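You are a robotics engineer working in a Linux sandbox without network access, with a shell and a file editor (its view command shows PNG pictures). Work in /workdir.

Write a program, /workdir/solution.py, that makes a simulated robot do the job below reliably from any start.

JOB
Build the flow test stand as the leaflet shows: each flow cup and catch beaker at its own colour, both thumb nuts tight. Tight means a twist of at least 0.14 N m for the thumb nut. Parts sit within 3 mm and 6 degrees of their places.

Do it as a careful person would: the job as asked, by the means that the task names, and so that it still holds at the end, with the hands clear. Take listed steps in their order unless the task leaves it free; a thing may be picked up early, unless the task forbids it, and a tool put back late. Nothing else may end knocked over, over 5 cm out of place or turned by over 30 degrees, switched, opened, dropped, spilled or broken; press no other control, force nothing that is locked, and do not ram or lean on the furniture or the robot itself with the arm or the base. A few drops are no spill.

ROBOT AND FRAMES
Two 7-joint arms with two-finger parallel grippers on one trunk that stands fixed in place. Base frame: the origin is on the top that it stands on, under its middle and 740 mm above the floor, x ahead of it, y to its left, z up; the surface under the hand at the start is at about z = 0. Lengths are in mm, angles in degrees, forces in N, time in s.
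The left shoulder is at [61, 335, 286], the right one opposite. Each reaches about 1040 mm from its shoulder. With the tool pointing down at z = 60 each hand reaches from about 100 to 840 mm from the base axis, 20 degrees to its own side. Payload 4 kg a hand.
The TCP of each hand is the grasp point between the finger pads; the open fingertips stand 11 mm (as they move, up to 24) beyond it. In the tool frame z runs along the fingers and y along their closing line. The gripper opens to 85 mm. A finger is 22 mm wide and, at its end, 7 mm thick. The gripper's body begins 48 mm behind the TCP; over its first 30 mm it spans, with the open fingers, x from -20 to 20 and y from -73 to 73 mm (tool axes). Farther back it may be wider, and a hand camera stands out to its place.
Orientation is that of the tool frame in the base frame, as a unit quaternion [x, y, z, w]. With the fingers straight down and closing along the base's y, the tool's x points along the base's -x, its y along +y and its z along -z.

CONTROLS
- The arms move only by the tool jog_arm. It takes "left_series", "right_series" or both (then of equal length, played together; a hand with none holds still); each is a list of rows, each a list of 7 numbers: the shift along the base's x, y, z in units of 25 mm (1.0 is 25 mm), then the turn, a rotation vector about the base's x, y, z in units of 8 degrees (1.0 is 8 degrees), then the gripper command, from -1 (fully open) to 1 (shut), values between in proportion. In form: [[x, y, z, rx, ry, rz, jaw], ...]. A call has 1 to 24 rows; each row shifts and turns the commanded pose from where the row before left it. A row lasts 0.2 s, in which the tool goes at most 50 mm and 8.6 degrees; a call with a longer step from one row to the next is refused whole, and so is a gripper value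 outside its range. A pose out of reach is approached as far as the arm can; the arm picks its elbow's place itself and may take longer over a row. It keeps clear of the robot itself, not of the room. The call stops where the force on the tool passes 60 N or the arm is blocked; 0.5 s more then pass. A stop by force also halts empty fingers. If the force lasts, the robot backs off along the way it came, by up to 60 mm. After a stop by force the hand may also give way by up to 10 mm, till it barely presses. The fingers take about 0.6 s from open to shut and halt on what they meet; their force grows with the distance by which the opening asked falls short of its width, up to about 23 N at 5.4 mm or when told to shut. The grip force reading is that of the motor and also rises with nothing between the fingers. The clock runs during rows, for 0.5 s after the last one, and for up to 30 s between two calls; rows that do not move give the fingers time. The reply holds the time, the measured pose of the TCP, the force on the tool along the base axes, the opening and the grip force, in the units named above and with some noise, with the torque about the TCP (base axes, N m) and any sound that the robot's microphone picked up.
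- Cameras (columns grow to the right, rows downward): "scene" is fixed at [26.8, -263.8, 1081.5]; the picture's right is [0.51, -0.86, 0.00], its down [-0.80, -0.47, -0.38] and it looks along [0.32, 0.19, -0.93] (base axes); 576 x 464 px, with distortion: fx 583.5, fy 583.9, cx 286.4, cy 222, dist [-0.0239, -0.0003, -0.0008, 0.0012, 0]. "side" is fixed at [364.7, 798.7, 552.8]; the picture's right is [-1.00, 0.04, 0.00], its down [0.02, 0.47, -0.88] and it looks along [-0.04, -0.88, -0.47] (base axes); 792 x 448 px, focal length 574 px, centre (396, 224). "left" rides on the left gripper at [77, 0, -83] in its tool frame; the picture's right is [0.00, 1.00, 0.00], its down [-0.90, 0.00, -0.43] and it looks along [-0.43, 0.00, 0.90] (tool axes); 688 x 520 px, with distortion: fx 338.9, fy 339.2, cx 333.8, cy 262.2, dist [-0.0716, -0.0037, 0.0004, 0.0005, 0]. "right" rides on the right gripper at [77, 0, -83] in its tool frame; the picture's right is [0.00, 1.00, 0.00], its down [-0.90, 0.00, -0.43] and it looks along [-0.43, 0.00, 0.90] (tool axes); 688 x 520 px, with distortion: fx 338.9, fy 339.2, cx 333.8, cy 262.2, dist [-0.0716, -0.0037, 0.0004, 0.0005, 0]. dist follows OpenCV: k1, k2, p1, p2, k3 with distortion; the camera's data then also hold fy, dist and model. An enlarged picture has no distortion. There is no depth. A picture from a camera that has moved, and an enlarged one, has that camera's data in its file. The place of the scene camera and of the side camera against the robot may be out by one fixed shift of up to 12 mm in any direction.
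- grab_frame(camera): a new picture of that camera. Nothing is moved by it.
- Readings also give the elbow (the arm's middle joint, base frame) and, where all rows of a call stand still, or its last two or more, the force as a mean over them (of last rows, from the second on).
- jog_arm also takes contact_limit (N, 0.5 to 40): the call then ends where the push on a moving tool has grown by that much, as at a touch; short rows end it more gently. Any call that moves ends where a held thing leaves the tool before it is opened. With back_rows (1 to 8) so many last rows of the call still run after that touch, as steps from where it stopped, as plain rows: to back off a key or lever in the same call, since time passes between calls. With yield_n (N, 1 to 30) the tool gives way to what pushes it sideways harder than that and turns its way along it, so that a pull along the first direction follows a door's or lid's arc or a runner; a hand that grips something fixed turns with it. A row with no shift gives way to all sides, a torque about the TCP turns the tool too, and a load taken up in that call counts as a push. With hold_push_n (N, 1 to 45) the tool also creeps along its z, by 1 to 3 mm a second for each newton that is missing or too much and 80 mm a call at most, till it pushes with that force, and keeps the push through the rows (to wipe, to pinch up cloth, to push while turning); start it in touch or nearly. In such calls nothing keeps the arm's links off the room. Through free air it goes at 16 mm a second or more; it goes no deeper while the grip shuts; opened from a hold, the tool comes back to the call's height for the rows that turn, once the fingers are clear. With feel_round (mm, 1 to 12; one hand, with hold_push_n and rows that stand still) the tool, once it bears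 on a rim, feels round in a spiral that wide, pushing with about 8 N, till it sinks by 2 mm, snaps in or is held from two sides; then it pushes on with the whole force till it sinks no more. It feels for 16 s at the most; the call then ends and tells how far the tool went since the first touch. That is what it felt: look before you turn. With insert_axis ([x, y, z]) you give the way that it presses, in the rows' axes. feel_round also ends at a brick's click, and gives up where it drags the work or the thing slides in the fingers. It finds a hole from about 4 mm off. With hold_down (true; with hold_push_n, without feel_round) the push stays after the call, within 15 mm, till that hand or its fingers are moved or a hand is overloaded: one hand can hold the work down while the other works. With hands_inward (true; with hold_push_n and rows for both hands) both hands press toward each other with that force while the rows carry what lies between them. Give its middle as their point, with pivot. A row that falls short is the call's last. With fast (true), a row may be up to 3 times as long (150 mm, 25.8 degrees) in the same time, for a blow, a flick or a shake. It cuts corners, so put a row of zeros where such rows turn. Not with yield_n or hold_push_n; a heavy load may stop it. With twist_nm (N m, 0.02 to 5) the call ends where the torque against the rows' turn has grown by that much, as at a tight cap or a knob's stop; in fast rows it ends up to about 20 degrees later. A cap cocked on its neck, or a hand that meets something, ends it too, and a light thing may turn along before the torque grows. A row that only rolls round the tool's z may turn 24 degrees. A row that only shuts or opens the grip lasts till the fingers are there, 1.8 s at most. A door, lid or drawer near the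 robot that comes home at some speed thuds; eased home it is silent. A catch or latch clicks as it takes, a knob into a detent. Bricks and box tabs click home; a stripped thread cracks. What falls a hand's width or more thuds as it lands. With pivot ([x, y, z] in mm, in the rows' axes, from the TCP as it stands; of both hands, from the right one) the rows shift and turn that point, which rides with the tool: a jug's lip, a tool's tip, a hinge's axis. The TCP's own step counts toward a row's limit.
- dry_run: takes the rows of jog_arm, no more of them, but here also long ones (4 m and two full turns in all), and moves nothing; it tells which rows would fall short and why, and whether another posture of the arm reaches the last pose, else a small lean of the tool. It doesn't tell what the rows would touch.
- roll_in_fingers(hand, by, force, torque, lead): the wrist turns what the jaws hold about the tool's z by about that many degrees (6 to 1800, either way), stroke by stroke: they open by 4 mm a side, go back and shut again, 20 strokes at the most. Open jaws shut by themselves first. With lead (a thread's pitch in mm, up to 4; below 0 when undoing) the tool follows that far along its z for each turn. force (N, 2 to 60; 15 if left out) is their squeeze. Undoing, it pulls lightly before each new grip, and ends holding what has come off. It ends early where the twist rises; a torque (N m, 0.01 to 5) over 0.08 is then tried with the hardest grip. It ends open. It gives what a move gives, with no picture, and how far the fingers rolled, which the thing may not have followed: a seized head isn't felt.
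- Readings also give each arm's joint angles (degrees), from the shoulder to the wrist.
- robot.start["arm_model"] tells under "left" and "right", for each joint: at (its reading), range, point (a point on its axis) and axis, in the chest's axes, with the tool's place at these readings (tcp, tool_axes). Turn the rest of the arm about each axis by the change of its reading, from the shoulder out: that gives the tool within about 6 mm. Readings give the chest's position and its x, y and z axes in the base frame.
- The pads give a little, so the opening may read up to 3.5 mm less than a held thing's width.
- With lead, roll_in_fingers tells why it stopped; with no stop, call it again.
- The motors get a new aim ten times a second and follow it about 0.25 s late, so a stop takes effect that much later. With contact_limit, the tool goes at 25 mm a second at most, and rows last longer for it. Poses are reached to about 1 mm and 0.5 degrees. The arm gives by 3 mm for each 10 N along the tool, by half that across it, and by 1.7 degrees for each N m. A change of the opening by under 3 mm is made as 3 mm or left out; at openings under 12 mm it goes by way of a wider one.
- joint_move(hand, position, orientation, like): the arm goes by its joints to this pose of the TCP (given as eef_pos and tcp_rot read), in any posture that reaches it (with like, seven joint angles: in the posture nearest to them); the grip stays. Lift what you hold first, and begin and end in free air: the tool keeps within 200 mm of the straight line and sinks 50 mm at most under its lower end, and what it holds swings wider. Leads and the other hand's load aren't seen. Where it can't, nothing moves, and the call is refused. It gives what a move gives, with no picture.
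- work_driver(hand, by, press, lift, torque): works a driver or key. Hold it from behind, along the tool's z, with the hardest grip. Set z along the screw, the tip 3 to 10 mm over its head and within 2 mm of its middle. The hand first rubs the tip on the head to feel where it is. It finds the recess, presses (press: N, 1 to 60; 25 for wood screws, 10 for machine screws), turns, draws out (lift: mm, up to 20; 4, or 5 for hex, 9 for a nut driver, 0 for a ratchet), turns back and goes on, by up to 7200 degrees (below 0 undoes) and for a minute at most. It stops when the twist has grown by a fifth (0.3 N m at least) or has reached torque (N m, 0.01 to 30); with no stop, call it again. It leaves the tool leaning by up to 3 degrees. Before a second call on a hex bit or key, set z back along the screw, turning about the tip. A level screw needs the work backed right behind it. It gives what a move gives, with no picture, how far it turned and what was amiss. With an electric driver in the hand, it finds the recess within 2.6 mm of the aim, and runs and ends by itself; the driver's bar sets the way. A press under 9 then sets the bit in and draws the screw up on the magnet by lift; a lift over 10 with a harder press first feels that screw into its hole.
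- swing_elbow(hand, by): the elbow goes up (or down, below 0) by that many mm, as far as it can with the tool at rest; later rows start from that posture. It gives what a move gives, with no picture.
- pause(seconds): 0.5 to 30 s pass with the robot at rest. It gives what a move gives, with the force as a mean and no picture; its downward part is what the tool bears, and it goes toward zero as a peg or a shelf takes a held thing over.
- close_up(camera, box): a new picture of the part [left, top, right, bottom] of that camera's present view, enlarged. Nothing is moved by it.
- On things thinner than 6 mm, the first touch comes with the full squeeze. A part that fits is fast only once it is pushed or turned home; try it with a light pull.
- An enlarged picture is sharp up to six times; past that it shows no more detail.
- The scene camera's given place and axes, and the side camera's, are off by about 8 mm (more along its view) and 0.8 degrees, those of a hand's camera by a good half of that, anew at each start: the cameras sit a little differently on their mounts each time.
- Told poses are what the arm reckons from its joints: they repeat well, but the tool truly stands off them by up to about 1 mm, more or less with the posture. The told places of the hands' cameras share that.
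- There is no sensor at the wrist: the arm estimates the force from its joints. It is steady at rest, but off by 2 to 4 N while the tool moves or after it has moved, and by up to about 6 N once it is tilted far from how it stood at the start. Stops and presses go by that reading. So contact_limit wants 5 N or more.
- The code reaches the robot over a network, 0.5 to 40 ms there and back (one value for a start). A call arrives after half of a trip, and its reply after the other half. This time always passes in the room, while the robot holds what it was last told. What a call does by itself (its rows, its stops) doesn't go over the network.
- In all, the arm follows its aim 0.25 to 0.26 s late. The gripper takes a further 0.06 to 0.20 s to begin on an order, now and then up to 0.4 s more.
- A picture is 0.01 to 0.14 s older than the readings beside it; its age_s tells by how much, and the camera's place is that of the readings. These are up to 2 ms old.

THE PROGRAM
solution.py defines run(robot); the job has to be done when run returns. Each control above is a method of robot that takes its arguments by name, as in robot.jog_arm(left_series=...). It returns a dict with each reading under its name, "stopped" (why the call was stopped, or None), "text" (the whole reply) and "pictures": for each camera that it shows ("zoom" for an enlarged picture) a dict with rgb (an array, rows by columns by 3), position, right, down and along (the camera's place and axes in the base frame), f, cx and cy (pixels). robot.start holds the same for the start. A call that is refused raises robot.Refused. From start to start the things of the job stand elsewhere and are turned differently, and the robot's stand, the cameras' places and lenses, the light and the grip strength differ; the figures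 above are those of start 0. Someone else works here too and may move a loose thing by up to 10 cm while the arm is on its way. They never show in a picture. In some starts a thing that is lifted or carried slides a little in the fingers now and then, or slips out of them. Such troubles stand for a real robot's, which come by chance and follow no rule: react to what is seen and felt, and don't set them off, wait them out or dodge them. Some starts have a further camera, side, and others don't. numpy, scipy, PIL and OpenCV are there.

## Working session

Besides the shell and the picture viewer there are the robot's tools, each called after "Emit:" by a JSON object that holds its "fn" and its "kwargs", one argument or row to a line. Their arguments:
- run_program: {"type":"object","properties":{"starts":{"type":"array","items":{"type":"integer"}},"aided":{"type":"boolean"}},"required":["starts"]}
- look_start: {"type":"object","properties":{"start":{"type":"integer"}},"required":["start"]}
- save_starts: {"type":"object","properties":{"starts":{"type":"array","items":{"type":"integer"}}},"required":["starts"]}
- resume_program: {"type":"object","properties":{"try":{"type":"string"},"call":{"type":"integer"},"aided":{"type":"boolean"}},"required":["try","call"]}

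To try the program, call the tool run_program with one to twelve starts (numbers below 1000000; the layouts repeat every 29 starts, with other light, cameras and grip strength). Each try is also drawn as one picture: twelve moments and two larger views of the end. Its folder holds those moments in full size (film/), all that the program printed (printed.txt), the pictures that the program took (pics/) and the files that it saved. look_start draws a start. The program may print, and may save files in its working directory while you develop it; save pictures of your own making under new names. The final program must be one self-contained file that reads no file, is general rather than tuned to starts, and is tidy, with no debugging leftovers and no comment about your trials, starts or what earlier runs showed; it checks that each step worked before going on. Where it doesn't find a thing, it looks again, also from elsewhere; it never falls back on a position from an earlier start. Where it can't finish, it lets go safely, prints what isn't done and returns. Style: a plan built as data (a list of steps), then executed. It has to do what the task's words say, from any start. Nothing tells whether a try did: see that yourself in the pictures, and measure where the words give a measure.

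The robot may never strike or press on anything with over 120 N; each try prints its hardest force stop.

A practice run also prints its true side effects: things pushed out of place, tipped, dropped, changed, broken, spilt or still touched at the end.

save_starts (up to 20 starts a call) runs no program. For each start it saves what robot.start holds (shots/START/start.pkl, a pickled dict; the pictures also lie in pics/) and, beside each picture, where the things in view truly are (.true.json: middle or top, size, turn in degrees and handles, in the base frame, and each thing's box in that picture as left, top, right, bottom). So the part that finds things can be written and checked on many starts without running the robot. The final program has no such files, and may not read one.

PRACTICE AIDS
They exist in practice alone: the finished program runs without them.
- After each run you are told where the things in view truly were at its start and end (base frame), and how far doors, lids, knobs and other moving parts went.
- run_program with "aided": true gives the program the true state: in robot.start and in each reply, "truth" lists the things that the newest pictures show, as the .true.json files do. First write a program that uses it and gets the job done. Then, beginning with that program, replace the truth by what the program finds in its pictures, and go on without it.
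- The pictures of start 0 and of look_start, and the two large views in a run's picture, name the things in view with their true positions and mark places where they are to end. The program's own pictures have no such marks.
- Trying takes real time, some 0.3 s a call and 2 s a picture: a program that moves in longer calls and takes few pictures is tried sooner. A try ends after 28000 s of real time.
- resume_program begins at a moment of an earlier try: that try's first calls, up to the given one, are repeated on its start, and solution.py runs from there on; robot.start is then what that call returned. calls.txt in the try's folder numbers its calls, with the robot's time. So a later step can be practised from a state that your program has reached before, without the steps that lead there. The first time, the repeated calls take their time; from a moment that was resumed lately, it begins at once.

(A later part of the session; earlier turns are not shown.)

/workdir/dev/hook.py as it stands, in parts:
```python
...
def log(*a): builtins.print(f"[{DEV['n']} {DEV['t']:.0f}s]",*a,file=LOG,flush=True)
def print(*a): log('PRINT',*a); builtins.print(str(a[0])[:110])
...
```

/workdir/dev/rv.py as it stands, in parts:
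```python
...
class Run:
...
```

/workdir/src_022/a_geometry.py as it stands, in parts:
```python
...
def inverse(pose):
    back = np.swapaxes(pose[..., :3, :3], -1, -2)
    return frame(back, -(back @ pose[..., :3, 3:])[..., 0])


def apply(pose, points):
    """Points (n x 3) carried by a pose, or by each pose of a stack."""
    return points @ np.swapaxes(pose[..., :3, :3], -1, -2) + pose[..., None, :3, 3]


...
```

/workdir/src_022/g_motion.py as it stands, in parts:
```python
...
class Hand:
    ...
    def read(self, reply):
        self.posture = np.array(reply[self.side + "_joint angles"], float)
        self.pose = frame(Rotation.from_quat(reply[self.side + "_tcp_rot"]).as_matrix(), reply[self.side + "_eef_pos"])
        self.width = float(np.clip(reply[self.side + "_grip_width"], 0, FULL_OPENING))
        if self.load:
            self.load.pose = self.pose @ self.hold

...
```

```bash
cd /workdir && sed -n 301,610p src/i_*.py
```

```text
            part.forget()
            self.jog(hand, shift(10 * Z) @ station.tool)
            self.jog(hand, shift(-3 * Z) @ station.tool, step=2, contact_limit=TOUCH)
            self.press(hand, station.way[0])
            self.jog(hand, shift(2 * HEADROOM * Z) @ hand.pose, step=10)

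    def neighbours(self, part, reach):
        """The other loose parts that are known to be within reach of a part, the nearest first."""
        skin = apply(part.pose, part.shape.skin(12))
        gaps = {other: clearance([other], skin, 0, reach).min() for other in self.loose() if other.pose is not None}
        return sorted((other for other, gap in gaps.items() if gap < reach and other is not part), key=gaps.get)

    def reach_for(self, part, carry):
        """Picks the part up. Tells False if a close look calls for a new plan first."""
        hand, grip, pick, planned = carry.hand, carry.grip, carry.pick, part.pose
        view = self.look_from(hand, pick.posture, pick.opening)
        self.confirm(part, view)
        for other in self.neighbours(part, 110):
            if self.is_gone(other, view):
                other.forget()
                return False
        tool = part.pose @ inverse(planned) @ pick.tool
        change, entry = motion_between(pick.tool, tool), -grip.standoff * tool[:3, 2]
        cramped = np.isinf(self.tightness(tool[None], pick.opening, along([entry]), self.scenery([part]), 1.0)[0])
        if cramped or norm(change[:3]) > 10 or norm(change[3:]) > 12:
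            return False
        self.home_in(hand, shift(entry * (1 - 20 / grip.standoff)) @ tool)
        if not self.jog(hand, tool, step=5, contact_limit=7) and norm((tool - hand.pose)[:3, 3]) > 2.5:
            part.forget()
            raise Mishap("the fingers met something on their way in")
        reached = hand.pose
        self.grip(hand, 0)
        if not grip.width - min(5, grip.width / 2) < hand.width < grip.width + 2.5:
            self.grip(hand, pick.opening)
            part.forget()
            raise Setback(f"the fingers did not close on the {part.kind.name}")
        hand.load, part.views = part, ()
        hand.hold = shift(apply(inverse(reached), tool[None, :3, 3])[0] * [1, 0, 1]) @ inverse(tool) @ part.pose
        start, hand.origin = hand.pose, pick._replace(tool=hand.pose, posture=hand.arm.follow(hand.posture, shift(pick.way[-1]) @ tool, 8))
        for offset in pick.way:
            if not self.jog(hand, shift(offset) @ start, step=5, contact_limit=20):
                raise Mishap(f"the {part.kind.name} is caught on something")
        return True

    def tool_for(self, hand, seat):
        """The tool's pose that has the load in a seat."""
        return twin(hand.load.kind, seat, hand.load.pose) @ inverse(hand.hold)

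    def lower(self, hand, seat):
        """Lowers the load until it bears. Returns how far above the seat that is."""
        self.jog(hand, shift((seat[2, 3] - hand.load.position[2] - 2) * Z) @ hand.pose, step=2, contact_limit=TOUCH)
        return hand.load.position[2] - seat[2, 3]

    def press(self, hand, slide=np.zeros(3), **options):
        """Pushes down lightly, while sliding sideways by so much."""
        rows = np.diff(spread(0, 1, 4 / (norm(slide) + 8)))[:, None] * np.append(slide, [0, 0, 0])
        self.rows(hand, [*rows, np.zeros(6), np.zeros(6)], hold_push_n=TOUCH, insert_axis=[0, 0, -1], **options)

    def slide_home(self, hand, seat):
        """Slides a plate that has tipped over the end of a slot toward its low end, until the high end drops in."""
        lengthwise = hand.load.pose[:3, 1]
        if 1.5 < abs(90 - angle_between(lengthwise, Z)):
            downhill = -np.sign(lengthwise[2]) * lengthwise * [1, 1, 0]
            for _ in range(4):
                self.press(hand, 3 * downhill)
                if hand.load.position[2] - seat[2, 3] < 3:
                    return self.press(hand, -2.5 * downhill)

    def let_go(self, hand, rise):
        """Opens the fingers a little, takes them straight up and opens them wide."""
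        hand.load = None
        self.grip(hand, hand.width + 2 + SLACK)
        self.jog(hand, shift(rise * Z) @ hand.pose, step=10)
        hand.opening = min(hand.opening + 30, FULL_OPENING)
        self.rows(hand, [np.zeros(6)] * 3)

    def lay_down(self, hand, place):
        """Sets the load down on a free spot."""
        part, seat = hand.load, place.tool @ hand.hold
        self.measure_hold(hand, [self.look_from(hand, place.posture, 0)])
        self.jog(hand, shift(10 * Z) @ self.tool_for(hand, seat))
        self.lower(hand, seat)
        self.let_go(hand, HEADROOM + 20)
        self.confirm(part, self.look(hand))

    def gauge(self, hands, step):
        """Looks at the first hand's load and at its seat. Returns the seat's pose in the reckoning of that arm."""
        part, (views, drift, certainties) = hands[0].load, self.look_together(hands)
        self.measure_hold(hands[0], views)
        if step.host:
            self.refit(self.built[self.host(step)], views, drift)
        if len(views) > 1:
            drift = part.pose @ inverse(self.against_base(part, views, certainties)) @ drift
        return drift @ self.seat(step)

    def line_up(self, hands, step, seat, aside):
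        """Takes the load to just above its seat, looking again until it needs next to no correction."""
        hand, lift = hands[0], shift((*aside, step.kind.entry + HOVER))
        self.home_in(hand, lift @ self.tool_for(hand, seat))
        for _ in range(3):
            seat = self.gauge(hands, step)
            off = misfit(hand.load, lift @ seat)
            self.home_in(hand, lift @ self.tool_for(hand, seat))
            if off < 3:
                break
        return seat

    def insert(self, hand, step, place):
        """Lowers the load into its seat and checks it there.

        The other hand watches from the side where the first cannot see the part well, or it has not gone in at once.
        """
        part, hands = hand.load, [hand]
        self.travel(hand, place.posture)
        seat = self.gauge(hands, step)
        for attempt, aside in enumerate(AIMS):
            if len(hands) == 1 and (part.kind in WATCHED or attempt):
                self.jog(hand, shift((step.kind.entry + HOVER + 5) * Z) @ self.tool_for(hand, seat))
                spots = apply(seat, part.shape.bounds.corners)
                if self.side_view(self.other(hand), np.vstack([spots, spots + step.kind.entry * Z]), hand.pose[:3, 1]):
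                    hands.append(self.other(hand))
                    seat = self.gauge(hands, step)
            seat = self.line_up(hands, step, seat, aside)
            hover = hand.pose
            if self.lower(hand, seat) > 2:
                self.press(hand, **({} if part.kind.is_long else {"feel_round": min(2 + attempt, 4)}))
            seat = self.gauge(hands, step)
            if part.kind is PLATE and misfit(part, seat) > 3.5:
                self.slide_home(hand, seat)
                seat = self.gauge(hands, step)
            if misfit(part, seat) < 3.5:
                break
            self.jog(hand, shift((hover[2, 3] + 5 - hand.pose[2, 3]) * Z) @ hand.pose, step=5)
        else:
            raise Mishap("the part does not go in")
        self.let_go(hand, part.kind.entry + HEADROOM)
        self.check(step, part, hands)

    def locate(self, part, views, drift, doubt=(2, 2, 2, 3, 3, 3)):
        """Fits a part that is taken to sit in its place. The pose found is in the reckoning of the views."""
        others = [Thing(thing.shape, drift @ thing.pose) for thing in self.scenery([part])]
        return fit(Thing(part.shape, drift @ part.pose), views, others, doubt, (3, 2, 1.3, 0.8, 0.6))

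    def sits_at(self, part, views, drift):
        """Whether the views show the part at the pose that it is taken to have; None if they do not show that place."""
        result, pose = self.locate(part, views, drift), drift @ part.pose
        close = norm((result.pose - pose)[:3, 3]) < 3 and unlikeness(part.kind, result.pose, pose) < part.kind.play
        return bool(result.support > 0.45 and close) if result.edges > 20 else None

    def check(self, step, part, hands):
        """Counts a part as built in if the cameras show it in its seat, if need be at a second look from the side."""
        part.pose = twin(part.kind, self.seat(step) if part.kind is NUT else self.home(step), part.pose)
        views, drift, _ = self.look_together(hands)
        if not self.sits_at(part, views, drift):
            self.travel(self.other(hands[0]), PARKED)
            self.side_view(hands[0], apply(part.pose, part.shape.bounds.corners), self.stand[:3, 0])
            part.views, (views, drift, _) = views, self.look_together(hands[:1])
            if not self.sits_at(part, views, drift):
                self.confirm(part, views[0])
                raise Mishap("the part does not sit in its place")
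        self.built[step.place] = part

    def hover_over(self, part, depth, closing=None):
        """Takes a hand over a built-in part, to grip its top so deep; if a direction is given, to close along it."""
        band = part.kind.bands[0]
        grip = shift((band.high - depth + fingertip(band.width)) * Z) @ DOWN
        stations, entries = self.places(part.kind, part.pose[None], grip, band.width + 10, self.scenery([part]))
        stations = [station for station in stations if closing is None or abs(station.tool[:3, 1] @ closing) > 0.95]
        options = [(hand, self.best_station(hand, stations, entries, self.obstacles(hand, [part]), hand.posture))
                   for hand in self.hands]
        if not any(station for _, station in options):
            raise Setback(f"there is no room over the {part.kind.name}")
        hand, station = min((pair for pair in options if pair[1]), key=lambda pair: pair[1].cost + 2 * pair[0].is_at(PARKED))
        self.travel(hand, station.posture)
        self.grip(hand, station.opening)
        self.rows(hand, [np.zeros(6)] * 2)
        return hand, station

    def straighten(self, step):
        """Looks at a plunger from two sides. Where it leans, a pinch on its knob stands it upright."""
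        plunger, upright = self.built[step.place], 0
        for closing in [*self.stand[:3, :2].T] * 3:
            hand, station = self.hover_over(plunger, 15, closing)
            views, drift, _ = self.look_together([hand])
            if not self.sits_at(plunger, views, drift):
                raise Mishap("the plunger is not in its cup")
            lean = 90 - angle_between(self.locate(plunger, views, drift).pose[:3, 2], hand.pose[:3, 1] * [1, 1, 0])
            upright += 1 if abs(lean) < MOST_LEAN else -upright
            if upright == 2:
                return
            if not upright:
                self.home_in(hand, shift(20 * Z) @ drift @ station.tool)
                self.jog(hand, drift @ station.tool, step=5, contact_limit=7)
                self.grip(hand, 0)
                self.let_go(hand, HEADROOM)
        if abs(lean) > 2 * MOST_LEAN:
            raise Setback("the plunger does not stay upright")

    def tighten(self, step):
        """Runs a nut down its stud until the twist is there, and tries it once more. The turns tell how far down it is."""
        nut, bottom = self.built[step.place], self.home(step)[2, 3]
        hand, station = self.hover_over(nut, 7.5)
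        views, drift, _ = self.look_together([hand])
        found = self.locate(nut, views, drift, (1, 1, 0.2, 0.02, 0.02, 0.02))
        if found.support < 0.45:
            self.undo(step.place)
            nut.forget()
            raise Setback("the nut is not on its stud")
        tool, tight = shift((found.pose - nut.pose)[:3, 3]) @ station.tool, 0
        self.home_in(hand, shift(15 * Z) @ tool)
        for _ in range(7):
            self.jog(hand, frame(hand.pose[:3, :3], tool[:3, 3]), step=5, contact_limit=7)
            reply = self.call("roll_in_fingers", hand=hand.side, by=1800, force=15, torque=TWIST, lead=PITCH)
            sunk = shift(-min(PITCH * reply["fingers rolled"] / 360, nut.position[2] - bottom) * Z)
            nut.pose, tool = sunk @ nut.pose, sunk @ tool
            tight = tight + 1 if "torque asked" in (reply["stopped"] or "") else 0
            self.grip(hand, station.opening)
            if tight == 2:
                break
        self.jog(hand, shift(HEADROOM * Z) @ hand.pose, step=10)
        if tight < 2 or nut.position[2] > bottom + 2.5:
            raise Setback("the nut does not come down tight")

    def inspect(self, step):
        """Looks at the built parts from several sides. One that is seen not to be in its place has to be put in again."""
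        doubts = dict.fromkeys(self.built.values(), 0)
        for hand, heading in zip(self.hands * 2, (-35, 35, 10, -10)):
            if doubts:
                spots = np.vstack([apply(part.pose, part.shape.bounds.corners) for part in doubts])
                self.travel(self.other(hand), PARKED)
                if self.side_view(hand, spots, (self.stand @ turn(Z, heading))[:3, 0]):
                    views, drift, _ = self.look_together([hand])
                    verdicts = {part: self.sits_at(part, views, drift) for part in doubts}
                    doubts = {part: doubts[part] + (sits is False) for part, sits in verdicts.items() if not sits}
        sound = [part for part in self.built.values() if doubts.get(part, 0) < 2]
        astray = {place: part for place, part in self.built.items()
                  if part not in sound and not any(rests_on(other, part) for other in sound)}
        for place in astray:
            self.undo(place)
        if astray:
            raise Setback("out of place: " + ", ".join(part.kind.name for part in astray.values()))

    def make_safe(self):
        """Takes the hands up into free air and sets down what they hold."""
        for hand in self.hands:
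            with suppress(Setback):
                if hand.pose[2, 3] < 190:
                    self.jog(hand, shift(40 * Z) @ hand.pose, step=5, contact_limit=15)
        for hand in self.hands:
            with suppress(Setback):
                if hand.load:
                    self.set_aside(hand)

    def set_aside(self, hand):
        """Sets the load down on a free spot or, failing that, where it came from or right below."""
        part = hand.load
        stations = (self.places(part.kind, stops, inverse(hand.hold), hand.width + 2, self.scenery())
                    for stops in self.stops(part, part.position))
        places = (self.best_station(hand, *options, self.obstacles(hand), hand.posture) for options in stations)
        for place in [*islice(filter(None, places), 2), hand.origin]:
            try:
                return self.lay_down(hand, place)
            except Setback:
                if not hand.load:
                    raise
        try:
            self.lower(hand, frame())
        finally:
            if hand.load:
                hand.lose()
                self.let_go(hand, HEADROOM)


Step = namedtuple("Step", "text action kind colour place host", defaults=[None] * 4)
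SIDES = {"left": LEFT, "right": RIGHT}
PLAN = [
    Step("ruled plate into its slots", Builder.put, PLATE, "grey", (SLOT_X, 0, 58)),
    *(Step(f"{colour} beaker into its ring", Builder.put, BEAKER, colour, (0, y, 44)) for colour, y in STATIONS.items()),
    *(Step(f"{side} leg into its socket", Builder.put, LEG, "grey", (0, y, 80)) for side, y in SIDES.items()),
    Step("bridge onto the studs", Builder.put, BRIDGE, "grey", (0, 0, 119)),
    *(Step(f"{side} thumb nut {text}", action, NUT, "brass", (0, y, 130.5), LEG)
      for side, y in SIDES.items() for text, action in (("onto its stud", Builder.put), ("tight", Builder.tighten))),
    *(Step(f"{colour} cup into the bridge", Builder.put, CUP, colour, (0, y, 121), BRIDGE) for colour, y in STATIONS.items()),
    *(Step(f"plunger {text} the {colour} cup", action, PLUNGER, "grey", (0, y, 146), CUP)
      for colour, y in STATIONS.items() for text, action in (("into", Builder.put), ("upright in", Builder.straighten))),
    Step("sand timer into the right front ring", Builder.put, TIMER, "red", (FRONT_RING_X, RIGHT, 60.5)),
    Step("level into the left front ring", Builder.put, LEVEL, "lime", (FRONT_RING_X, LEFT, 31)),
    Step("last look at the whole stand", Builder.inspect),
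]


def run(robot):
    builder = Builder(robot, PLAN)
    try:
        builder.survey()
        builder.work()
        for hand in builder.hands:
            builder.travel(hand, PARKED)
    except Setback as setback:
        print(setback)
    left = builder.left_to_do()
    print("Not done: " + "; ".join(step.text for step in left) if left else "The stand is built.")
```

```bash
cd /workdir && cat dev/hook.py dev/rv.py dev/t31.py dev/t28.py dev/sm.sh dev/lg.sh dev/ed.py; ls runs/022*/ | head -40
```

```text
# ---- development hooks
import pickle,builtins,time,sys,traceback,os
np.set_printoptions(precision=2,suppress=True,linewidth=200)
LOG=open('log.txt','w'); MOV=open('moves.txt','w'); DEV={'n':0,'t':0,'B':None,'k':0,'fits':[],'step':''}
def log(*a): builtins.print(f"[{DEV['n']} {DEV['t']:.0f}s]",*a,file=LOG,flush=True)
def print(*a): log('PRINT',*a); builtins.print(str(a[0])[:110])
def _rel(p): return apply(inverse(DEV['B'].stand),np.array([p]))[0].round(1)
class _Robot:
    def __init__(s,r): s.r=r; s.start=r.start; s.Refused=r.Refused
    def __getattr__(s,name):
        def f(**k):
            try: r=getattr(s.r,name)(**k)
            except s.Refused as e: log('REFUSED',name,e); raise
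            DEV['n']+=1; DEV['t']=r.get('time_s',DEV['t'])
            side=k.get('hand') or ('left' if 'left_series' in k else 'right')
            if name=='roll_in_fingers' or 'feel_round' in k: log(name,r['stopped'],r.get('fingers rolled'),r[side+'_eef_pos'],r[side+'_grip_width'],r[side+'_joint angles'][6],r[side+'_force'])
            elif r.get('stopped'): log(name,'STOP',r['stopped'][:110],r[side+'_force'],_rel(r[side+'_eef_pos']) if DEV['B'].fixed else '')
            if side+'_eef_pos' in r: builtins.print(DEV['n'],DEV['t'],name,side,r[side+'_eef_pos'],r[side+'_grip_width'],r[side+'_joint angles'],file=MOV,flush=True)
            if 'sound' in r.get('text','').lower() or 'heard' in r.get('text','').lower(): log('SOUND',[l for l in r['text'].split('\n') if 'sound' in l.lower() or 'heard' in l.lower()])
            return r
        return f
def _pack(v): return dict(told=v.told,focal=v.focal,centre=v.centre,distortion=v.distortion,size=v.size,side=v.hand.side,width=v.devwidth,tool=v.fingers.pose,n=v.devn)
_look=Arms.look
def _l(self,hand):
    v=_look(self,hand); v.devn=DEV['n']; v.devwidth=hand.width; v.devp=_pack(v); pickle.dump(v.devp,open('views.pkl','ab')); return v
Arms.look=_l
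def _crop(v,t,half,label,blockers=()):
    size=300; c=t.pose[:3,3]; u=v.project(c[None])[0]; r=min(half*v.focal[0]/max((c-v.eye)@v.pose[:3,2],30),330); k=size/2/r
    if r>=330: u=v.size/2
    M=np.array([[k,0,size/2-k*u[0]],[0,k,size/2-k*u[1]]]); im=cv2.warpAffine(v.rgb,M,(size,size),flags=cv2.INTER_LINEAR); im=(255*(im/255.)**.7).astype(np.uint8)
    p,_=visible_edges(t,v,blockers)
    for x,y in np.rint(v.project(apply(t.pose,p))*k+M[:,2]).astype(int):
        if 0<=x<size and 0<=y<size: im[y:y+1,x:x+2]=(255,0,0)
    cv2.putText(im,label,(2,12),0,.42,(255,255,0)); DEV['k']+=1; cv2.imwrite(f"c{DEV['n']:04d}_{DEV['k']:03d}.jpg",im[...,::-1],[1,85])
_fit=fit; NAMES={k.shape:k.name for k in(BEAKER,CUP,PLUNGER,LEG,BRIDGE,PLATE,NUT,LEVEL,TIMER)}; NAMES[BASE]='base'
def fit(thing,views,blockers=(),*a,**k):
    r=_fit(thing,views,blockers,*a,**k); f=sys._getframe(1); who=f.f_code.co_name
    who={'find_base':'drift','locate':'sits_at'}.get(who,who)
    if who=='fitted' and sys._getframe(2).f_code.co_name=='confirm': who='confirm'
    if who in('confirm','fitted','drift','sits_at','refit','is_gone','against_base') or(who in('<genexpr>','<listcomp>','find_nut') and thing.shape is NUT.shape and len(a)==2 and a[0][0]==1):
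        if who=='fitted' and sys._getframe(2).f_code.co_name!='measure_hold' and (sys._getframe(2).f_code.co_name!='<genexpr>' or len(sys._getframe(3).f_locals.get('starts',()))>3 or sys._getframe(2).f_locals['start'] is not sys._getframe(3).f_locals['starts'][0]): return r
        if who=='fitted': who='firm' if a[0] is FIRM else 'slid'
        m=motion_between(thing.pose,r.pose); v=views[0]
        if who in('firm','slid'): R=v.fingers.pose[:3,:3]; m=np.r_[m[:3]@R,m[3:]@R]
        if who=='is_gone' and(r.support>.45 or r.edges<=60): return r
        log('   ',who,NAMES[thing.shape].split()[-1],f'{len(views)}v sup {r.support:.2f} n {r.edges}',m.round(1 if who!='drift' else 2))
        pickle.dump(dict(n=[v.devn for v in views],told=[v.told for v in views],who=who,name=NAMES[thing.shape],start=thing.pose,pose=r.pose,args=a,support=r.support,blockers=[(NAMES[b.shape],b.pose) for b in blockers if b.shape in NAMES and b is not thing],mount=[v.hand.mount for v in views]),open('fits.pkl','ab'))
        if who not in('firm','against_base') and(who!='drift' or r.support<.5):
            for v in views: _crop(v,Thing(thing.shape,r.pose),thing.shape.bounds.high.max()*1.5+8,f"{v.devn} {who} {r.support:.2f}",[b for b in blockers if b is not thing])
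    return r
def _wrap(cls,name,after=None,before=None):
    g=getattr(cls,name)
    def f(self,*a,**k):
        DEV['B']=self; t0=time.process_time()
        if before: before(self,*a,**k)
        r=g(self,*a,**k)
        if after: after(self,r,time.process_time()-t0,*a,**k)
        return r
    setattr(cls,name,f)
def _parts(B): return ' | '.join(f"{p.colour[:2]} {p.kind.name.split()[-1][:4]} "+('NONE' if p.pose is None else f"{_rel(p.position).round().astype(int).tolist()} t{angle_between(p.pose[:3,2],Z):.0f}") for p in B.parts if p in DEV['miss'])
def _state(B,s): pickle.dump(dict(vs=[[v.devn for v in p.views] for p in B.parts],step=s.text,done=[x.text for x in B.done],last=[p.last_seen for p in B.parts],stand=B.stand,mounts=[h.mount for h in B.hands],poses=[p.pose for p in B.parts],built={k:B.parts.index(p) for k,p in B.built.items()},n=DEV['n']),open('states.pkl','ab'))
_wrap(Builder,'find_in',lambda B,r,t,views,*a:(log(f'found {len(views)}v {t:.0f}s',_parts(B)),pickle.dump(dict(views=[v.devn for v in views],args=a,before=DEV['before'],after=[p.pose for p in B.parts],stand=B.stand,mounts=[h.mount for h in B.hands]),open('finds.pkl','ab'))),lambda B,*a:DEV.update(miss=B.missing(),before=[p.pose for p in B.parts]))
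_wrap(Builder,'perform',None,lambda B,s:(log('==== STEP',s.text,f'rss {__import__("resource").getrusage(0).ru_maxrss//1024} cpu {time.process_time():.0f}'),_state(B,s)))
_wrap(Builder,'drag',None,lambda B,p:log('DRAG',_rel(p.position)))
_wrap(Builder,'slide_home',None,lambda B,h,s:log('SLIDE HOME'))
_wrap(Builder,'choose',lambda B,r,t,s:r[1] and log(f'plan {t:.1f}s',r[1].hand.side,'direct' if r[2] else 'RELAY',f'cost {r[1].cost:.1f} at',_rel(r[0].position),f'tilt {angle_between(r[0].pose[:3,2],Z):.0f} slant {angle_between(r[1].pick.tool[:3,2],-Z):.0f}/{angle_between(r[1].place.tool[:3,2],-Z):.0f} w {r[1].grip.width} open {r[1].pick.opening} way',len(r[1].pick.way),'to',_rel(r[1].place.tool[:3,3])))
_wrap(Builder,'reach_for',lambda B,r,t,p,c:log('reached',r,c.hand.width))
_wrap(Builder,'lower',lambda B,r,t,h,s:log(f'lowered {r:.1f}','off',(h.load.position-s[:3,3])[:2]))
_wrap(Builder,'gauge',lambda B,r,t,hs,s:log(f'  gauge misfit {misfit(hs[0].load,r):.1f}',motion_between(twin(s.kind,r,hs[0].load.pose),hs[0].load.pose).round(1)))
_wrap(Builder,'side_view',lambda B,r,t,h,s,a:log(f'side view {r} {t:.1f}s',_rel((h.pose@h.told_camera)[:3,3]),h.posture))
_wrap(Builder,'survey')
_wrap(Builder,'set_aside',None,lambda B,h:log('set aside'))
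_run=run
def _resume(robot):
    d,call=open('/workdir/dev/resume.txt').read().split(); d='/workdir/runs/'+d; call=int(call); f=open(d+'/states.pkl','rb')
    while True:
        st=pickle.load(f)
        if st['n']==call: break
    now=robot.start; robot.start=pickle.load(open(d+'/start.pkl','rb')); pickle.dump(robot.start,open('start.pkl','wb')); DEV['n']=call
    def survey(B):
        B.fixed=furniture(st['stand'])
        for h,m in zip(B.hands,st['mounts']): h.mount=m
        for p,T in zip(B.parts,st['poses']): p.pose=T
        B.built={k:B.parts[i] for k,i in st['built'].items()}; B.call('pause',seconds=.5)
        for h in B.hands: h.opening=h.width
        B.done={s for s in PLAN if s.text in st['done']}
        for p,T in zip(B.parts,st['last']): p.last_seen=T
    Builder.survey=survey
def run(robot):
    robot=_Robot(robot)
    if 'arm_model' in robot.start and robot.start['time_s']<.1: pickle.dump(robot.start,open('start.pkl','wb'))
    else: _resume(robot)
    try: _run(robot)
    except Exception: log(traceback.format_exc()); raise
    log('CPU',time.process_time())
# helpers to reload a run's views and fits
exec(open('/workdir/dev/lib.py').read())
def loadall(f):
    out=[]
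    with open(f,'rb') as fh:
        while True:
            try: out.append(pickle.load(fh))
            except EOFError: return out
class Run:
    def __init__(s,name):
        s.dir='/workdir/runs/'+name; s.vd={d['n']:d for d in loadall(s.dir+'/views.pkl')}; s.states=loadall(s.dir+'/states.pkl')
        s.fits=loadall(s.dir+'/fits.pkl') if os.path.exists(s.dir+'/fits.pkl') else []
        s.finds=loadall(s.dir+'/finds.pkl') if os.path.exists(s.dir+'/finds.pkl') else []
        s.hands={h:H(h) for h in('right','left')}; st=(s.states or s.finds)[0]; s.stand=st['stand']
        for h,m in zip(s.hands.values(),st['mounts']): h.mount=m
        s.files=dict(zip(sorted(s.vd),sorted([f for f in glob.glob(s.dir+'/pics/*.png') if not os.path.basename(f).startswith('000_')],key=lambda f:int(os.path.basename(f).split('_')[0]))[-len(s.vd):]))
    def view(s,n):
        d=dict(s.vd[n]); d['rgb']=np.array(Image.open(s.files[n]).convert('RGB')); v=unpack(d,s.hands); v.n=n; return v
SH={k.name:k.shape for k in(BEAKER,CUP,PLUNGER,LEG,BRIDGE,PLATE,NUT,LEVEL,TIMER)}; SH['base']=BASE
KD={k.name:k for k in(BEAKER,CUP,PLUNGER,LEG,BRIDGE,PLATE,NUT,LEVEL,TIMER)}
exec(open('dev/rv.py').read())
R=Run(sys.argv[1]); name=sys.argv[2]; half=float(sys.argv[3]); ims=[]
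for f in R.fits:
    if name in f['name'] and f['who'] in sys.argv[4].split(',') and int(sys.argv[5])<=f['n'][0]<=int(sys.argv[6]):
        v=R.view(f['n'][0]); t=Thing(SH[f['name']],f['pose'])
        im=crop(v,[t] if len(sys.argv)<8 else [],t.position,half,220,col=(255,0,0)); cv2.putText(im,f"{f['n'][0]} {f['who']} {f['support']:.2f} t{angle_between(f['pose'][:3,2],Z):.0f}",(3,14),0,.45,(255,255,0)); ims.append(im)
sheet(ims[:18],6)
exec(open('dev/rv.py').read()); exec(open('dev/fake.py').read())
def builder(name,call=None):
    R=Run(name); st=[s for s in R.states if call in(None,s['n'])][0]; B=Builder(Fake(int(name.split('start')[1])%29),PLAN); B.fixed=furniture(st['stand'])
    if name.startswith('017'): B.parts.sort(key=lambda p:p.kind in(PLATE,BEAKER,NUT))
    for p,T in zip(B.parts,st['poses']): p.pose=T
    B.built={k:B.parts[i] for k,i in st['built'].items()}; B.done={s for s in PLAN if s.text in st['done']}
    for h in B.hands: B.robot.put(h.side,PARKED)
    for h in B.hands: h.read(B.robot.state)
    return B,[s for s in PLAN if s.text==st['step']][0],R
def rel(B,p): return apply(inverse(B.stand),np.array([p]))[0].round()
def tname(B,t): return ([k for k,v in B.fixed.items() if v is t] or [getattr(getattr(t,'kind',0),'name','pole' if t is POLE else 'arm/col')])[0]
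#!/bin/bash
# sm.sh RUNPREFIX : setbacks and unusual events per start
for d in /workdir/runs/$1_start*; do echo "## $(basename $d) $(grep -c STEP $d/log.txt) steps; $(tail -1 $d/log.txt | cut -c1-60)"; grep -E 'PRINT|REFUSED|Error|RELAY|left the tool' $d/log.txt | sed -E 's/stopped in row [0-9]+ \((left|right) hand\): //; s/; the commanded pose is now the measured one//; s/ +/ /g; s/PRINT //; s/ (w|slant) [0-9].* to / to /' | cut -c1-${2:-120} | head -${3:-14}; done
#!/bin/bash
# lg.sh RUN FROMCALL TOCALL : compact log
awk -v a=$2 -v b=$3 '{n=substr($1,2)+0; if(n>=a&&n<=b)print}' /workdir/runs/$1/log.txt | grep -v ' drift .*sup 0.[6-9]' | sed -E 's/stopped in row [0-9]+ \((left|right) hand\): //; s/the force on the tool changed by as much as was asked.*\[/contact [/; s/; the commanded pose is now the measured one//; s/ +/ /g; s/\[ /[/g; s/ \]/]/g' | cut -c1-${4:-150}
def sub(f,a,b,n=1):
    s=open(f).read(); assert s.count(a)>=1,(f,a); open(f,'w').write(s.replace(a,b) if n==0 else s.replace(a,b,n))
def between(f,a,b,new):
    s=open(f).read(); i=s.index(a); j=s.index(b,i) if b else len(s); open(f,'w').write(s[:i]+new+s[j:])
A,B,C,D,E,F,G,H,I=sorted(__import__('glob').glob('/workdir/src/[a-i]_*.py')); HOOK='/workdir/dev/hook.py'
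runs/022_start74/:
c0073_001.jpg
c0081_002.jpg
c0087_003.jpg
c0087_004.jpg
c0092_005.jpg
c0092_006.jpg
c0099_007.jpg
c0099_008.jpg
c0104_009.jpg
c0104_010.jpg
c0110_011.jpg
c0117_012.jpg
c0119_013.jpg
c0123_014.jpg
c0130_015.jpg
c0130_016.jpg
c0135_017.jpg
c0135_018.jpg
c0142_019.jpg
c0142_020.jpg
c0147_021.jpg
c0147_022.jpg
c0153_023.jpg
c0159_024.jpg
c0161_025.jpg
c0164_026.jpg
c0168_027.jpg
c0172_028.jpg
c0179_029.jpg
c0181_030.jpg
c0185_031.jpg
c0189_032.jpg
c0193_033.jpg
c0199_034.jpg
c0204_035.jpg
c0210_036.jpg
c0217_037.jpg
c0217_038.jpg
c0222_039.jpg
```

```bash
cd /workdir && python3 dev/t31.py 022_start74 cup 50 confirm,slid 515 560; dev/lg.sh 022_start74 490 620 170 | grep -v -E ' firm|drift|against|sits_at|refit' | head -120
```

```text
[492 1240s] ==== STEP green cup into the bridge rss 251 cpu 166
[492 1240s] plan 0.1s left direct cost 0.7 at [138.9 235.7 38.8] tilt 0 slant 0/0 w 38 open 60.0 way 1 to [-0.5 28.4 152.3]
[498 1251s] confirm cup 1v sup 0.75 n 322 [-0.4 0.3 -0. -0. -0. 0.]
[502 1260s] reached True 38.0
[504 1262s] slid cup 1v sup 0.83 n 225 [-0.6 0.3 1.7 0. 0.5 -0.]
[504 1262s] gauge misfit 75.6 [-1.2 -0.5 75.6 0.1 -0.1 0.]
[506 1264s] slid cup 1v sup 0.86 n 224 [-0.8 -0. 1.8 0. 0.4 -0.]
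[506 1264s] gauge misfit 37.6 [0.4 -0.2 37.5 0.1 -0.1 0.]
[510 1272s] lowered 1.4 off [0.57 -0.43]
[511 1272s] slid cup 1v sup 0.90 n 206 [0.4 -0. 0.6 0. 1. -0.]
[511 1272s] gauge misfit 1.7 [0.8 -0.3 1.4 -0.2 0. -0.]
[515 1278s] ==== STEP orange cup into the bridge rss 251 cpu 168
[515 1278s] plan 1.3s left direct cost 5.5 at [-172. 260.2 22.3] tilt 75 slant 39/45 w 38 open 60.0 way 1 to [-6.8 -40.7 153.7]
[519 1288s] confirm cup 1v sup 0.48 n 358 [-0. -0.3 -0. -0. -0. -0.]
[519 1288s] confirm cup 1v sup 0.52 n 353 [-0.1 -0.1 0. -0. 0. 0.1]
[524 1300s] reached True 40.4
[527 1306s] slid cup 1v sup 0.50 n 294 [1.4 -0.5 -2.9 0. 0.4 -0.]
[527 1306s] gauge misfit 78.9 [-1.2 -2.2 73.5 11.7 -6.8 0.]
[529 1309s] slid cup 1v sup 0.49 n 272 [1.6 -0. -1.1 0. 0.4 -0.]
[529 1309s] gauge misfit 38.5 [-0.1 0.1 38.4 0.2 -0.1 0.]
[532 1316s] jog_arm STOP contact [0.6 -31.1 175.1]
[532 1316s] lowered 18.1 off [2.33 -0.22]
[533 1333s] jog_arm None None [350.0, -20.9, 171.8] 40.0 41.3 [5.3, -2.0, 9.9]
[534 1333s] slid cup 1v sup 0.56 n 268 [1.5 0.2 -1.9 0. 0.5 -0.]
[534 1333s] gauge misfit 16.1 [3.4 -1. 15.6 -0.3 -0.1 0.]
[539 1343s] side view True 0.2s [211.4 -105.1 265.2] [0.9 49.7 -19.6 64.9 -22.9 102.1 3.7]
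[541 1343s] slid cup 2v sup 0.44 n 537 [0.6 0. 0.4 -0. 1.2 0.]
[541 1343s] gauge misfit 43.6 [-0.3 -0.4 42. -3.3 2.3 -0.]
[547 1350s] slid cup 2v sup 0.43 n 569 [0. 0.2 0.8 0. 0.5 -0.]
[547 1350s] gauge misfit 37.9 [-0.2 0.2 37.6 -0.1 0.6 0.]
[549 1358s] jog_arm STOP contact [-1.4 -32.4 172.]
[549 1358s] lowered 14.5 off [1.8 -0.93]
[550 1372s] jog_arm it sank and bears again, or is held from two sides None [343.2, -32.2, 164.4] 39.2 41.1 [2.3, -3.2, 1.5]
[552 1372s] slid cup 2v sup 0.38 n 438 [-1. 0.3 0.4 -0. -2.4 0.]
[552 1372s] gauge misfit 12.8 [-3.1 -8.8 7.5 1.5 0.2 0.]
[557 1379s] slid cup 2v sup 0.41 n 537 [-1. -0.4 0.1 0. -4.2 -0.]
[557 1379s] gauge misfit 43.8 [-0.7 0. 37.8 12. -9.1 -0.]
[560 1384s] slid cup 2v sup 0.39 n 521 [-0.4 0.3 0.5 -0. -0.7 0.]
[560 1384s] gauge misfit 37.9 [0. 1.7 37.6 0.6 -0.4 0.]
[562 1391s] jog_arm STOP contact [4.8 -24.7 176.1]
[562 1391s] lowered 19.2 off [-0.35 -1.42]
[563 1406s] jog_arm it sank and bears again, or is held from two sides None [348.5, -23.3, 169.7] 38.4 49.9 [0.1, -3.3, 1.2]
[565 1406s] slid cup 2v sup 0.47 n 461 [0.7 0.6 -0.1 0. 2.1 -0.]
[565 1406s] gauge misfit 16.7 [-5.5 -8.9 12.3 -1.3 0.5 0.]
[570 1413s] slid cup 2v sup 0.41 n 509 [0.5 -0.6 -1.2 -0. 0.2 0.]
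[570 1413s] gauge misfit 39.6 [2.5 0.4 37.8 3.1 -2.9 -0.]
[576 1420s] slid cup 2v sup 0.39 n 524 [0.3 0.3 0.1 0. 0.6 -0.]
[576 1420s] gauge misfit 37.5 [-0.5 -1. 37.4 -0.2 0.2 -0.]
[578 1428s] jog_arm STOP contact [6.2 -28.9 173.4]
[578 1428s] lowered 15.4 off [-0.06 -4.56]
[579 1441s] jog_arm None None [351.8, -33.2, 180.1] 4.0 49.6 [-1.3, -4.7, 11.4]
[579 1441s] PRINT orange cup into the bridge: the flow cup slipped out of the fingers
[585 1454s] side view True 0.1s [176.3 -134.8 214.5] [12.9 44.5 -0.9 76.2 -35. 90.9 -43.8]
[591 1465s] side view True 0.1s [171.6 145.3 249.2] [10.1 40.8 -0.7 76.3 -34. 95.4 -44.]
[597 1477s] side view True 0.1s [148.4 0.1 252.7] [33.7 46.5 -0.5 60.8 -18.6 101.7 -33.]
[598 1477s] ==== STEP orange cup into the bridge rss 251 cpu 200
[610 1499s] found 4v 1s or cup NONE
```

View /workdir/m0.png

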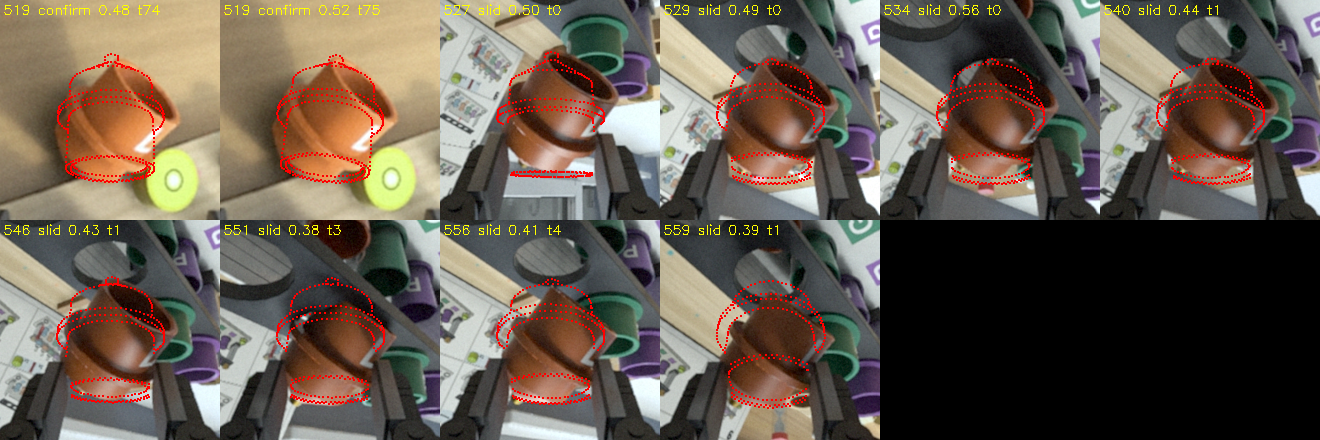

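```bash
cd /workdir && dev/lg.sh 022_start78 575 680 170 | grep -v -E ' firm|drift|against|sits_at|refit' | head -70; python3 dev/t31.py 022_start78 plunger 55 confirm,slid 590 660
```

```text
[576 1491s] reached True 16.7
[580 1498s] slid plunger 1v sup 0.77 n 196 [-2.3 -0.7 5.1 0. -2.2 -0.1]
[580 1498s] gauge misfit 87.6 [-1.3 2.9 87. 1.9 1. -0.]
[584 1502s] slid plunger 1v sup 0.77 n 196 [-0.2 -0. 0.6 0. -0.2 -0.]
[584 1502s] gauge misfit 49.9 [0.1 -1.7 49.8 -0.1 -0.1 0.]
[588 1511s] lowered 1.5 off [0.64 -0.55]
[589 1511s] slid plunger 1v sup 0.88 n 60 [-2.5 0. 1.8 -0. 6. 0.]
[589 1511s] gauge misfit 6.8 [-0.7 1.5 3.3 -5. -3.1 0.]
[595 1522s] side view True 0.1s [86.7 182.9 267.6] [-4.4 29.9 0.8 123.2 -59.8 72.8 71.3]
[597 1522s] slid plunger 2v sup 0.45 n 413 [1.2 0. -1.8 0. 1.4 -0.]
[597 1522s] gauge misfit 52.4 [3.1 -5.5 51.6 1.3 1. 0.]
[600 1526s] slid plunger 2v sup 0.64 n 405 [0. 0. 0. -0. 0.1 0.]
[600 1526s] gauge misfit 50.1 [-0.2 -0.5 50. -0.1 -0. 0.]
[605 1538s] jog_arm STOP contact [11.5 10.8 187.6]
[605 1538s] lowered 11.0 off [-0.75 -0.21]
[606 1549s] jog_arm it sank and bears again, or is held from two sides None [364.6, -37.6, 172.0] 16.7 -17.0 [-2.2, 4.0, -0.7]
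[608 1549s] slid plunger 2v sup 0.51 n 184 [-0.8 0.2 0.4 -0. 0.5 0.]
[608 1549s] gauge misfit 11.3 [0.1 -1.5 -0.6 13. 7.1 0.]
[613 1558s] slid plunger 2v sup 0.65 n 408 [0.5 0.5 -1.2 -0. 0.5 0.1]
[613 1558s] gauge misfit 50.3 [1. -0.6 50.2 -0.3 -0. -0.]
[618 1570s] jog_arm STOP contact [11.9 14. 191.]
[618 1570s] lowered 10.4 off [0.14 1.42]
[619 1581s] jog_arm it sank and bears again, or is held from two sides None [361.1, -32.3, 179.1] 16.7 -23.4 [-1.8, 3.1, 0.7]
[621 1581s] slid plunger 2v sup 0.68 n 176 [-1.3 -0.7 0.4 -0. -0.2 0.]
[621 1581s] gauge misfit 4.6 [2.1 -3.4 0.1 0.8 0.4 0.]
[627 1588s] slid plunger 2v sup 0.61 n 411 [0.1 -0.2 0.4 0. -0.6 -0.1]
[627 1588s] gauge misfit 51.5 [-0.8 0.1 51.2 1.1 0.2 -0.]
[631 1600s] jog_arm STOP contact [12.1 9. 180.5]
[631 1600s] lowered 2.3 off [0.8 -2.34]
[632 1617s] jog_arm None None [363.5, -32.4, 179.0] 16.4 -26.2 [0.3, 6.3, 8.7]
[634 1617s] slid plunger 2v sup 0.68 n 181 [0.6 0.1 0.8 -0. 0.6 0.]
[634 1617s] gauge misfit 4.3 [2.6 -3.2 0.3 0.3 -0. 0.]
[638 1621s] slid plunger 2v sup 0.65 n 410 [0.5 0.5 0.1 -0. -0.1 0.1]
[638 1621s] gauge misfit 49.4 [0.5 0.6 49.3 -0.1 0.1 -0.]
[643 1633s] jog_arm STOP contact [15.6 10.5 190.2]
[643 1633s] lowered 11.2 off [1.39 0.34]
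[644 1645s] jog_arm it sank and bears again, or is held from two sides None [366.5, -28.5, 181.2] 16.4 -27.9 [-1.5, 1.4, 1.1]
[646 1645s] slid plunger 2v sup 0.54 n 211 [-0.6 -0.3 -0.3 -0. 1. 0.]
[646 1645s] gauge misfit 7.1 [2.2 3.6 3.2 4.1 3.2 0.]
[650 1651s] slid plunger 2v sup 0.66 n 409 [-0.5 -0.2 0.8 0. -2. -0.1]
[650 1651s] gauge misfit 51.0 [-1.3 0.3 50.4 2. 1.3 -0.]
[653 1659s] jog_arm STOP contact [13.2 11.1 192.3]
[653 1659s] lowered 11.0 off [-1.29 -0.23]
[654 1665s] jog_arm the held thing left the tool None [362.4, -31.3, 186.5] 0.0 -31.7 [-1.3, 2.9, 0.8]
[654 1665s] SOUND ['heard: thud']
[654 1665s] PRINT plunger into the green cup: the plunger slipped out of the fingers
[660 1678s] side view True 0.2s [116.3 -188.2 223.4] [-9.7 29.1 -1.4 113.1 -46.1 72.9 16.7]
[661 1678s] ==== STEP plunger into the green cup rss 396 cpu 190
[675 1709s] found 4v 0s gr plun NONE
```

View /workdir/m0.png

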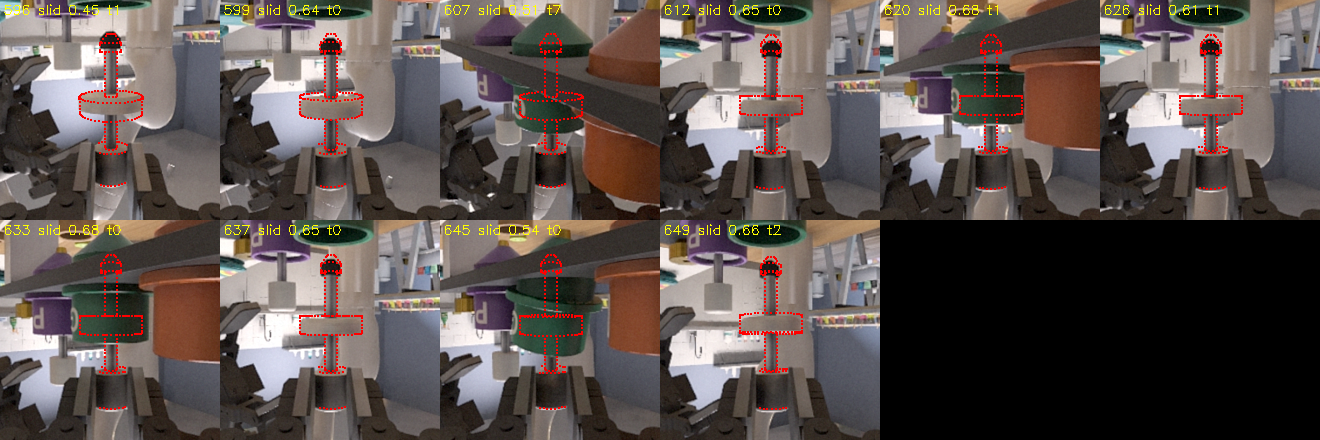

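```bash
cd /workdir && cat > dev/t41.py <<'E'
exec(open('dev/rv.py').read())
import re
for d in sorted(glob.glob('runs/'+sys.argv[1]+'_start*')):
    R=Run(os.path.basename(d)); L=open(d+'/log.txt').read().split('\n')
    mv={}
    if os.path.exists(d+'/moves.txt'):
      for l in open(d+'/moves.txt'):
        m=re.match(r'(\d+) ([\d.]+) (\w+) (\w+) \[(.*?)\] ([\d.]+)',l); mv[int(m[1])]=(float(m[2]),m[3],np.array(eval(m[5])),m[6])
    for i,l in enumerate(L):
        if 'slipped out' in l and 'PRINT' in l:
            n=int(l[1:].split()[0]); r=[x for x in L[:i] if 'reached True' in x][-1]; n0=int(r[1:].split()[0]); t0=float(r.split()[1][:-2])
            fo=[x for x in L[i:] if ' found ' in x and 'NONE' not in x][:1]
            rel=lambda p:apply(inverse(R.stand),p[None])[0].round()
            print(d[5:],l.split('PRINT')[1][:28],'| call',n-n0,'dt',round(mv[n][0]-t0,1) if n in mv else '',mv[n][1] if n in mv else '',rel(mv[n][2]) if n in mv else '','thud' if 'thud' in L[i-1]+L[i-2] else '',fo[0].split('s ')[-1][:50] if fo else 'NOT FOUND')
E
python3 dev/t41.py '02[12]'; sed -n '/^\[58[4-9] /p' runs/022_start78/log.txt | cut -c1-220
```

```text
021_start62  left thumb nut onto its stu | call 1 dt 2.3 joint_move [ -84. -171.  147.]  br nut [-63, -179, 17] t180
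021_start63  right leg into its socket:  | call 73 dt 154.8 jog_arm [ -69. -522.   97.]  gr leg [-64, -520, 11] t90
021_start67  plunger into the green cup: | call 52 dt 84.8 jog_arm [109. 418.  72.]  gr plun [125, 362, 25] t99
022_start74  orange cup into the bridge: | call 55 dt 141.0 jog_arm [  4. -43. 180.]  or cup [92, 448, 29] t108
022_start74  orange cup into the bridge: | call 55 dt 116.6 jog_arm [  4. -37. 178.]  NOT FOUND
022_start78  plunger into the green cup: | call 78 dt 174.0 jog_arm [ 15.   9. 186.] thud NOT FOUND
[584 1502s]     drift base 1v sup 0.00 n 0 [0. 0. 0. 0. 0. 0.]
[584 1502s]     firm plunger 1v sup 0.78 n 196 [ 0. -0.  0.  0. -0. -0.]
[584 1502s]     slid plunger 1v sup 0.77 n 196 [-0.2 -0.   0.6  0.  -0.2 -0. ]
[584 1502s]     refit cup 1v sup 0.68 n 244 [-0.2  1.3  0.  -0.  -0.   0. ]
[584 1502s]   gauge misfit 49.9 [ 0.1 -1.7 49.8 -0.1 -0.1  0. ]
[588 1511s] lowered 1.5 off [ 0.64 -0.55]
[589 1511s]     drift base 1v sup 0.57 n 141 [ 0.08  0.04  0.08  0.    0.   -0.01]
[589 1511s]     firm plunger 1v sup 0.76 n 44 [ 0.  0.  0. -0. -0.  0.]
[589 1511s]     slid plunger 1v sup 0.88 n 60 [-2.5  0.   1.8 -0.   6.   0. ]
[589 1511s]     refit cup 1v sup 0.50 n 140 [-0.2  0.2  0.   0.   0.  -0. ]
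[589 1511s]   gauge misfit 6.8 [-0.7  1.5  3.3 -5.  -3.1  0. ]Traceback (most recent call last):
  File "/workdir/dev/t41.py", line 11, in <module>
    n=int(l[1:].split()[0]); r=[x for x in L[:i] if 'reached True' in x][-1]; n0=int(r[1:].split()[0]); t0=float(r.split()[1][:-2])
                               ~~~~~~~~~~~~~~~~~~~~~~~~~~~~~~~~~~~~~~~~~^^^^
IndexError: list index out of range
```

```bash
cd /workdir && cat > dev/t41.py <<'E'
exec(open('dev/rv.py').read())
import re
for d in sorted(glob.glob('runs/'+sys.argv[1]+'_start*')):
    R=Run(os.path.basename(d)); L=open(d+'/log.txt').read().split('\n')
    mv={}
    if not os.path.exists(d+'/moves.txt'): continue
    for l in open(d+'/moves.txt'):
        m=re.match(r'(\d+) ([\d.]+) (\w+) (\w+) \[(.*?)\] ([\d.]+)',l); mv[int(m[1])]=(float(m[2]),m[3],np.array(eval(m[5])),float(m[6]),m[4])
    for i,l in enumerate(L):
        if ('slipped out' in l or 'caught on' in l or 'made out' in l) and 'PRINT' in l:
            n=int(l[1:].split()[0]); n=max(k for k in mv if k<=n); n0=n-1
            while n0 not in mv or mv[n0][4]!=mv[n][4] or mv[n0][3]<mv[max(k for k in mv if k<n and mv[k][4]==mv[n][4])][3]+3: n0-=1
            fo=[x for x in L[i:] if ' found ' in x and 'NONE' not in x][:1]
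            rel=lambda p:apply(inverse(R.stand),p[None])[0].round()
            print(d[5:],l.split('PRINT')[1][:22],l[-22:],'| call',n-n0,'dt',round(mv[n][0]-mv[n0][0],1),mv[n][1],rel(mv[n][2]),'thud' if 'thud' in L[i-1]+L[i-2] else '',fo[0].split('s ')[-1][:50] if fo else 'NOT FOUND')
E
python3 dev/t41.py '02[12]'; ls runs
```

```text
021_start62  left thumb nut onto i ped out of the fingers | call 3 dt 7.0 joint_move [ -84. -171.  147.]  br nut [-63, -179, 17] t180
021_start63  right leg into its so ped out of the fingers | call 2 dt 4.4 jog_arm [ -69. -522.   97.]  gr leg [-64, -520, 11] t90
021_start67  plunger into the gree ped out of the fingers | call 2 dt 2.7 jog_arm [109. 418.  72.]  gr plun [125, 362, 25] t99
021_start71  blue cup into the bri is caught on something | call 2 dt 3.6 jog_arm [ 64. 236. 110.]  bl cup [63, 234, 41] t0
022_start74  orange cup into the b ped out of the fingers | call 57 dt 146.2 jog_arm [  4. -43. 180.]  or cup [92, 448, 29] t108
022_start74  orange cup into the b ped out of the fingers | call 13 dt 21.5 jog_arm [  4. -37. 178.]  NOT FOUND
022_start78  plunger into the gree ped out of the fingers | call 80 dt 179.5 jog_arm [ 15.   9. 186.] thud NOT FOUND
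022_start79  ruled plate into its  ped out of the fingers | call 2 dt 3.4 jog_arm [  25. -390.  118.]  gr plat [25, -390, 44] t0
022_start79  purple beaker into it ped out of the fingers | call 3 dt 6.5 joint_move [  30. -216.  116.]  pu beak [39, -229, 30] t0
022_start79  plunger into the blue ped out of the fingers | call 6 dt 13.6 joint_move [145. 144. 212.] thud gr plun [85, 58, 25] t100
022_start91  right leg into its so ped out of the fingers | call 2 dt 4.1 jog_arm [ 159. -499.   81.]  gr leg [154, -493, 8] t90
022_start98  left thumb nut onto i ped out of the fingers | call 3 dt 5.8 joint_move [ -65. -240.  108.]  br nut [-89, -293, 17] t180
022_start98  blue cup into the bri ped out of the fingers | call 2 dt 3.1 jog_arm [ 63. 235.  97.]  bl cup [63, 235, 39] t0
022_start98  plunger into the gree ped out of the fingers | call 3 dt 6.3 joint_move [ 29. 530. 120.] thud gr plun [54, 535, 15] t98
022_start98  plunger into the gree ped out of the fingers | call 2 dt 2.4 jog_arm [ 85. 521.  52.]  gr plun [59, 534, 15] t99
003_start6
004_start6
005_start6
006_start4
007_start18
008_start18
009_start18
010_start18
011_start18
012_start0
012_start4
013_start0
013_start1
013_start11
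013_start16
013_start18
013_start19
013_start2
013_start3
013_start4
013_start9
014_start1
014_start19
015_start1
016_start1
016_start19
016_start2
017_start18
017_start19
017_start2
017_start6
018_start29
018_start30
018_start32
018_start33
018_start34
018_start35
018_start36
019_start19
019_start2
019_start36
020_start4
021_start61
021_start62
021_start63
021_start65
021_start67
021_start69
021_start71
022_start74
022_start76
022_start77
022_start78
022_start79
022_start91
022_start98
```

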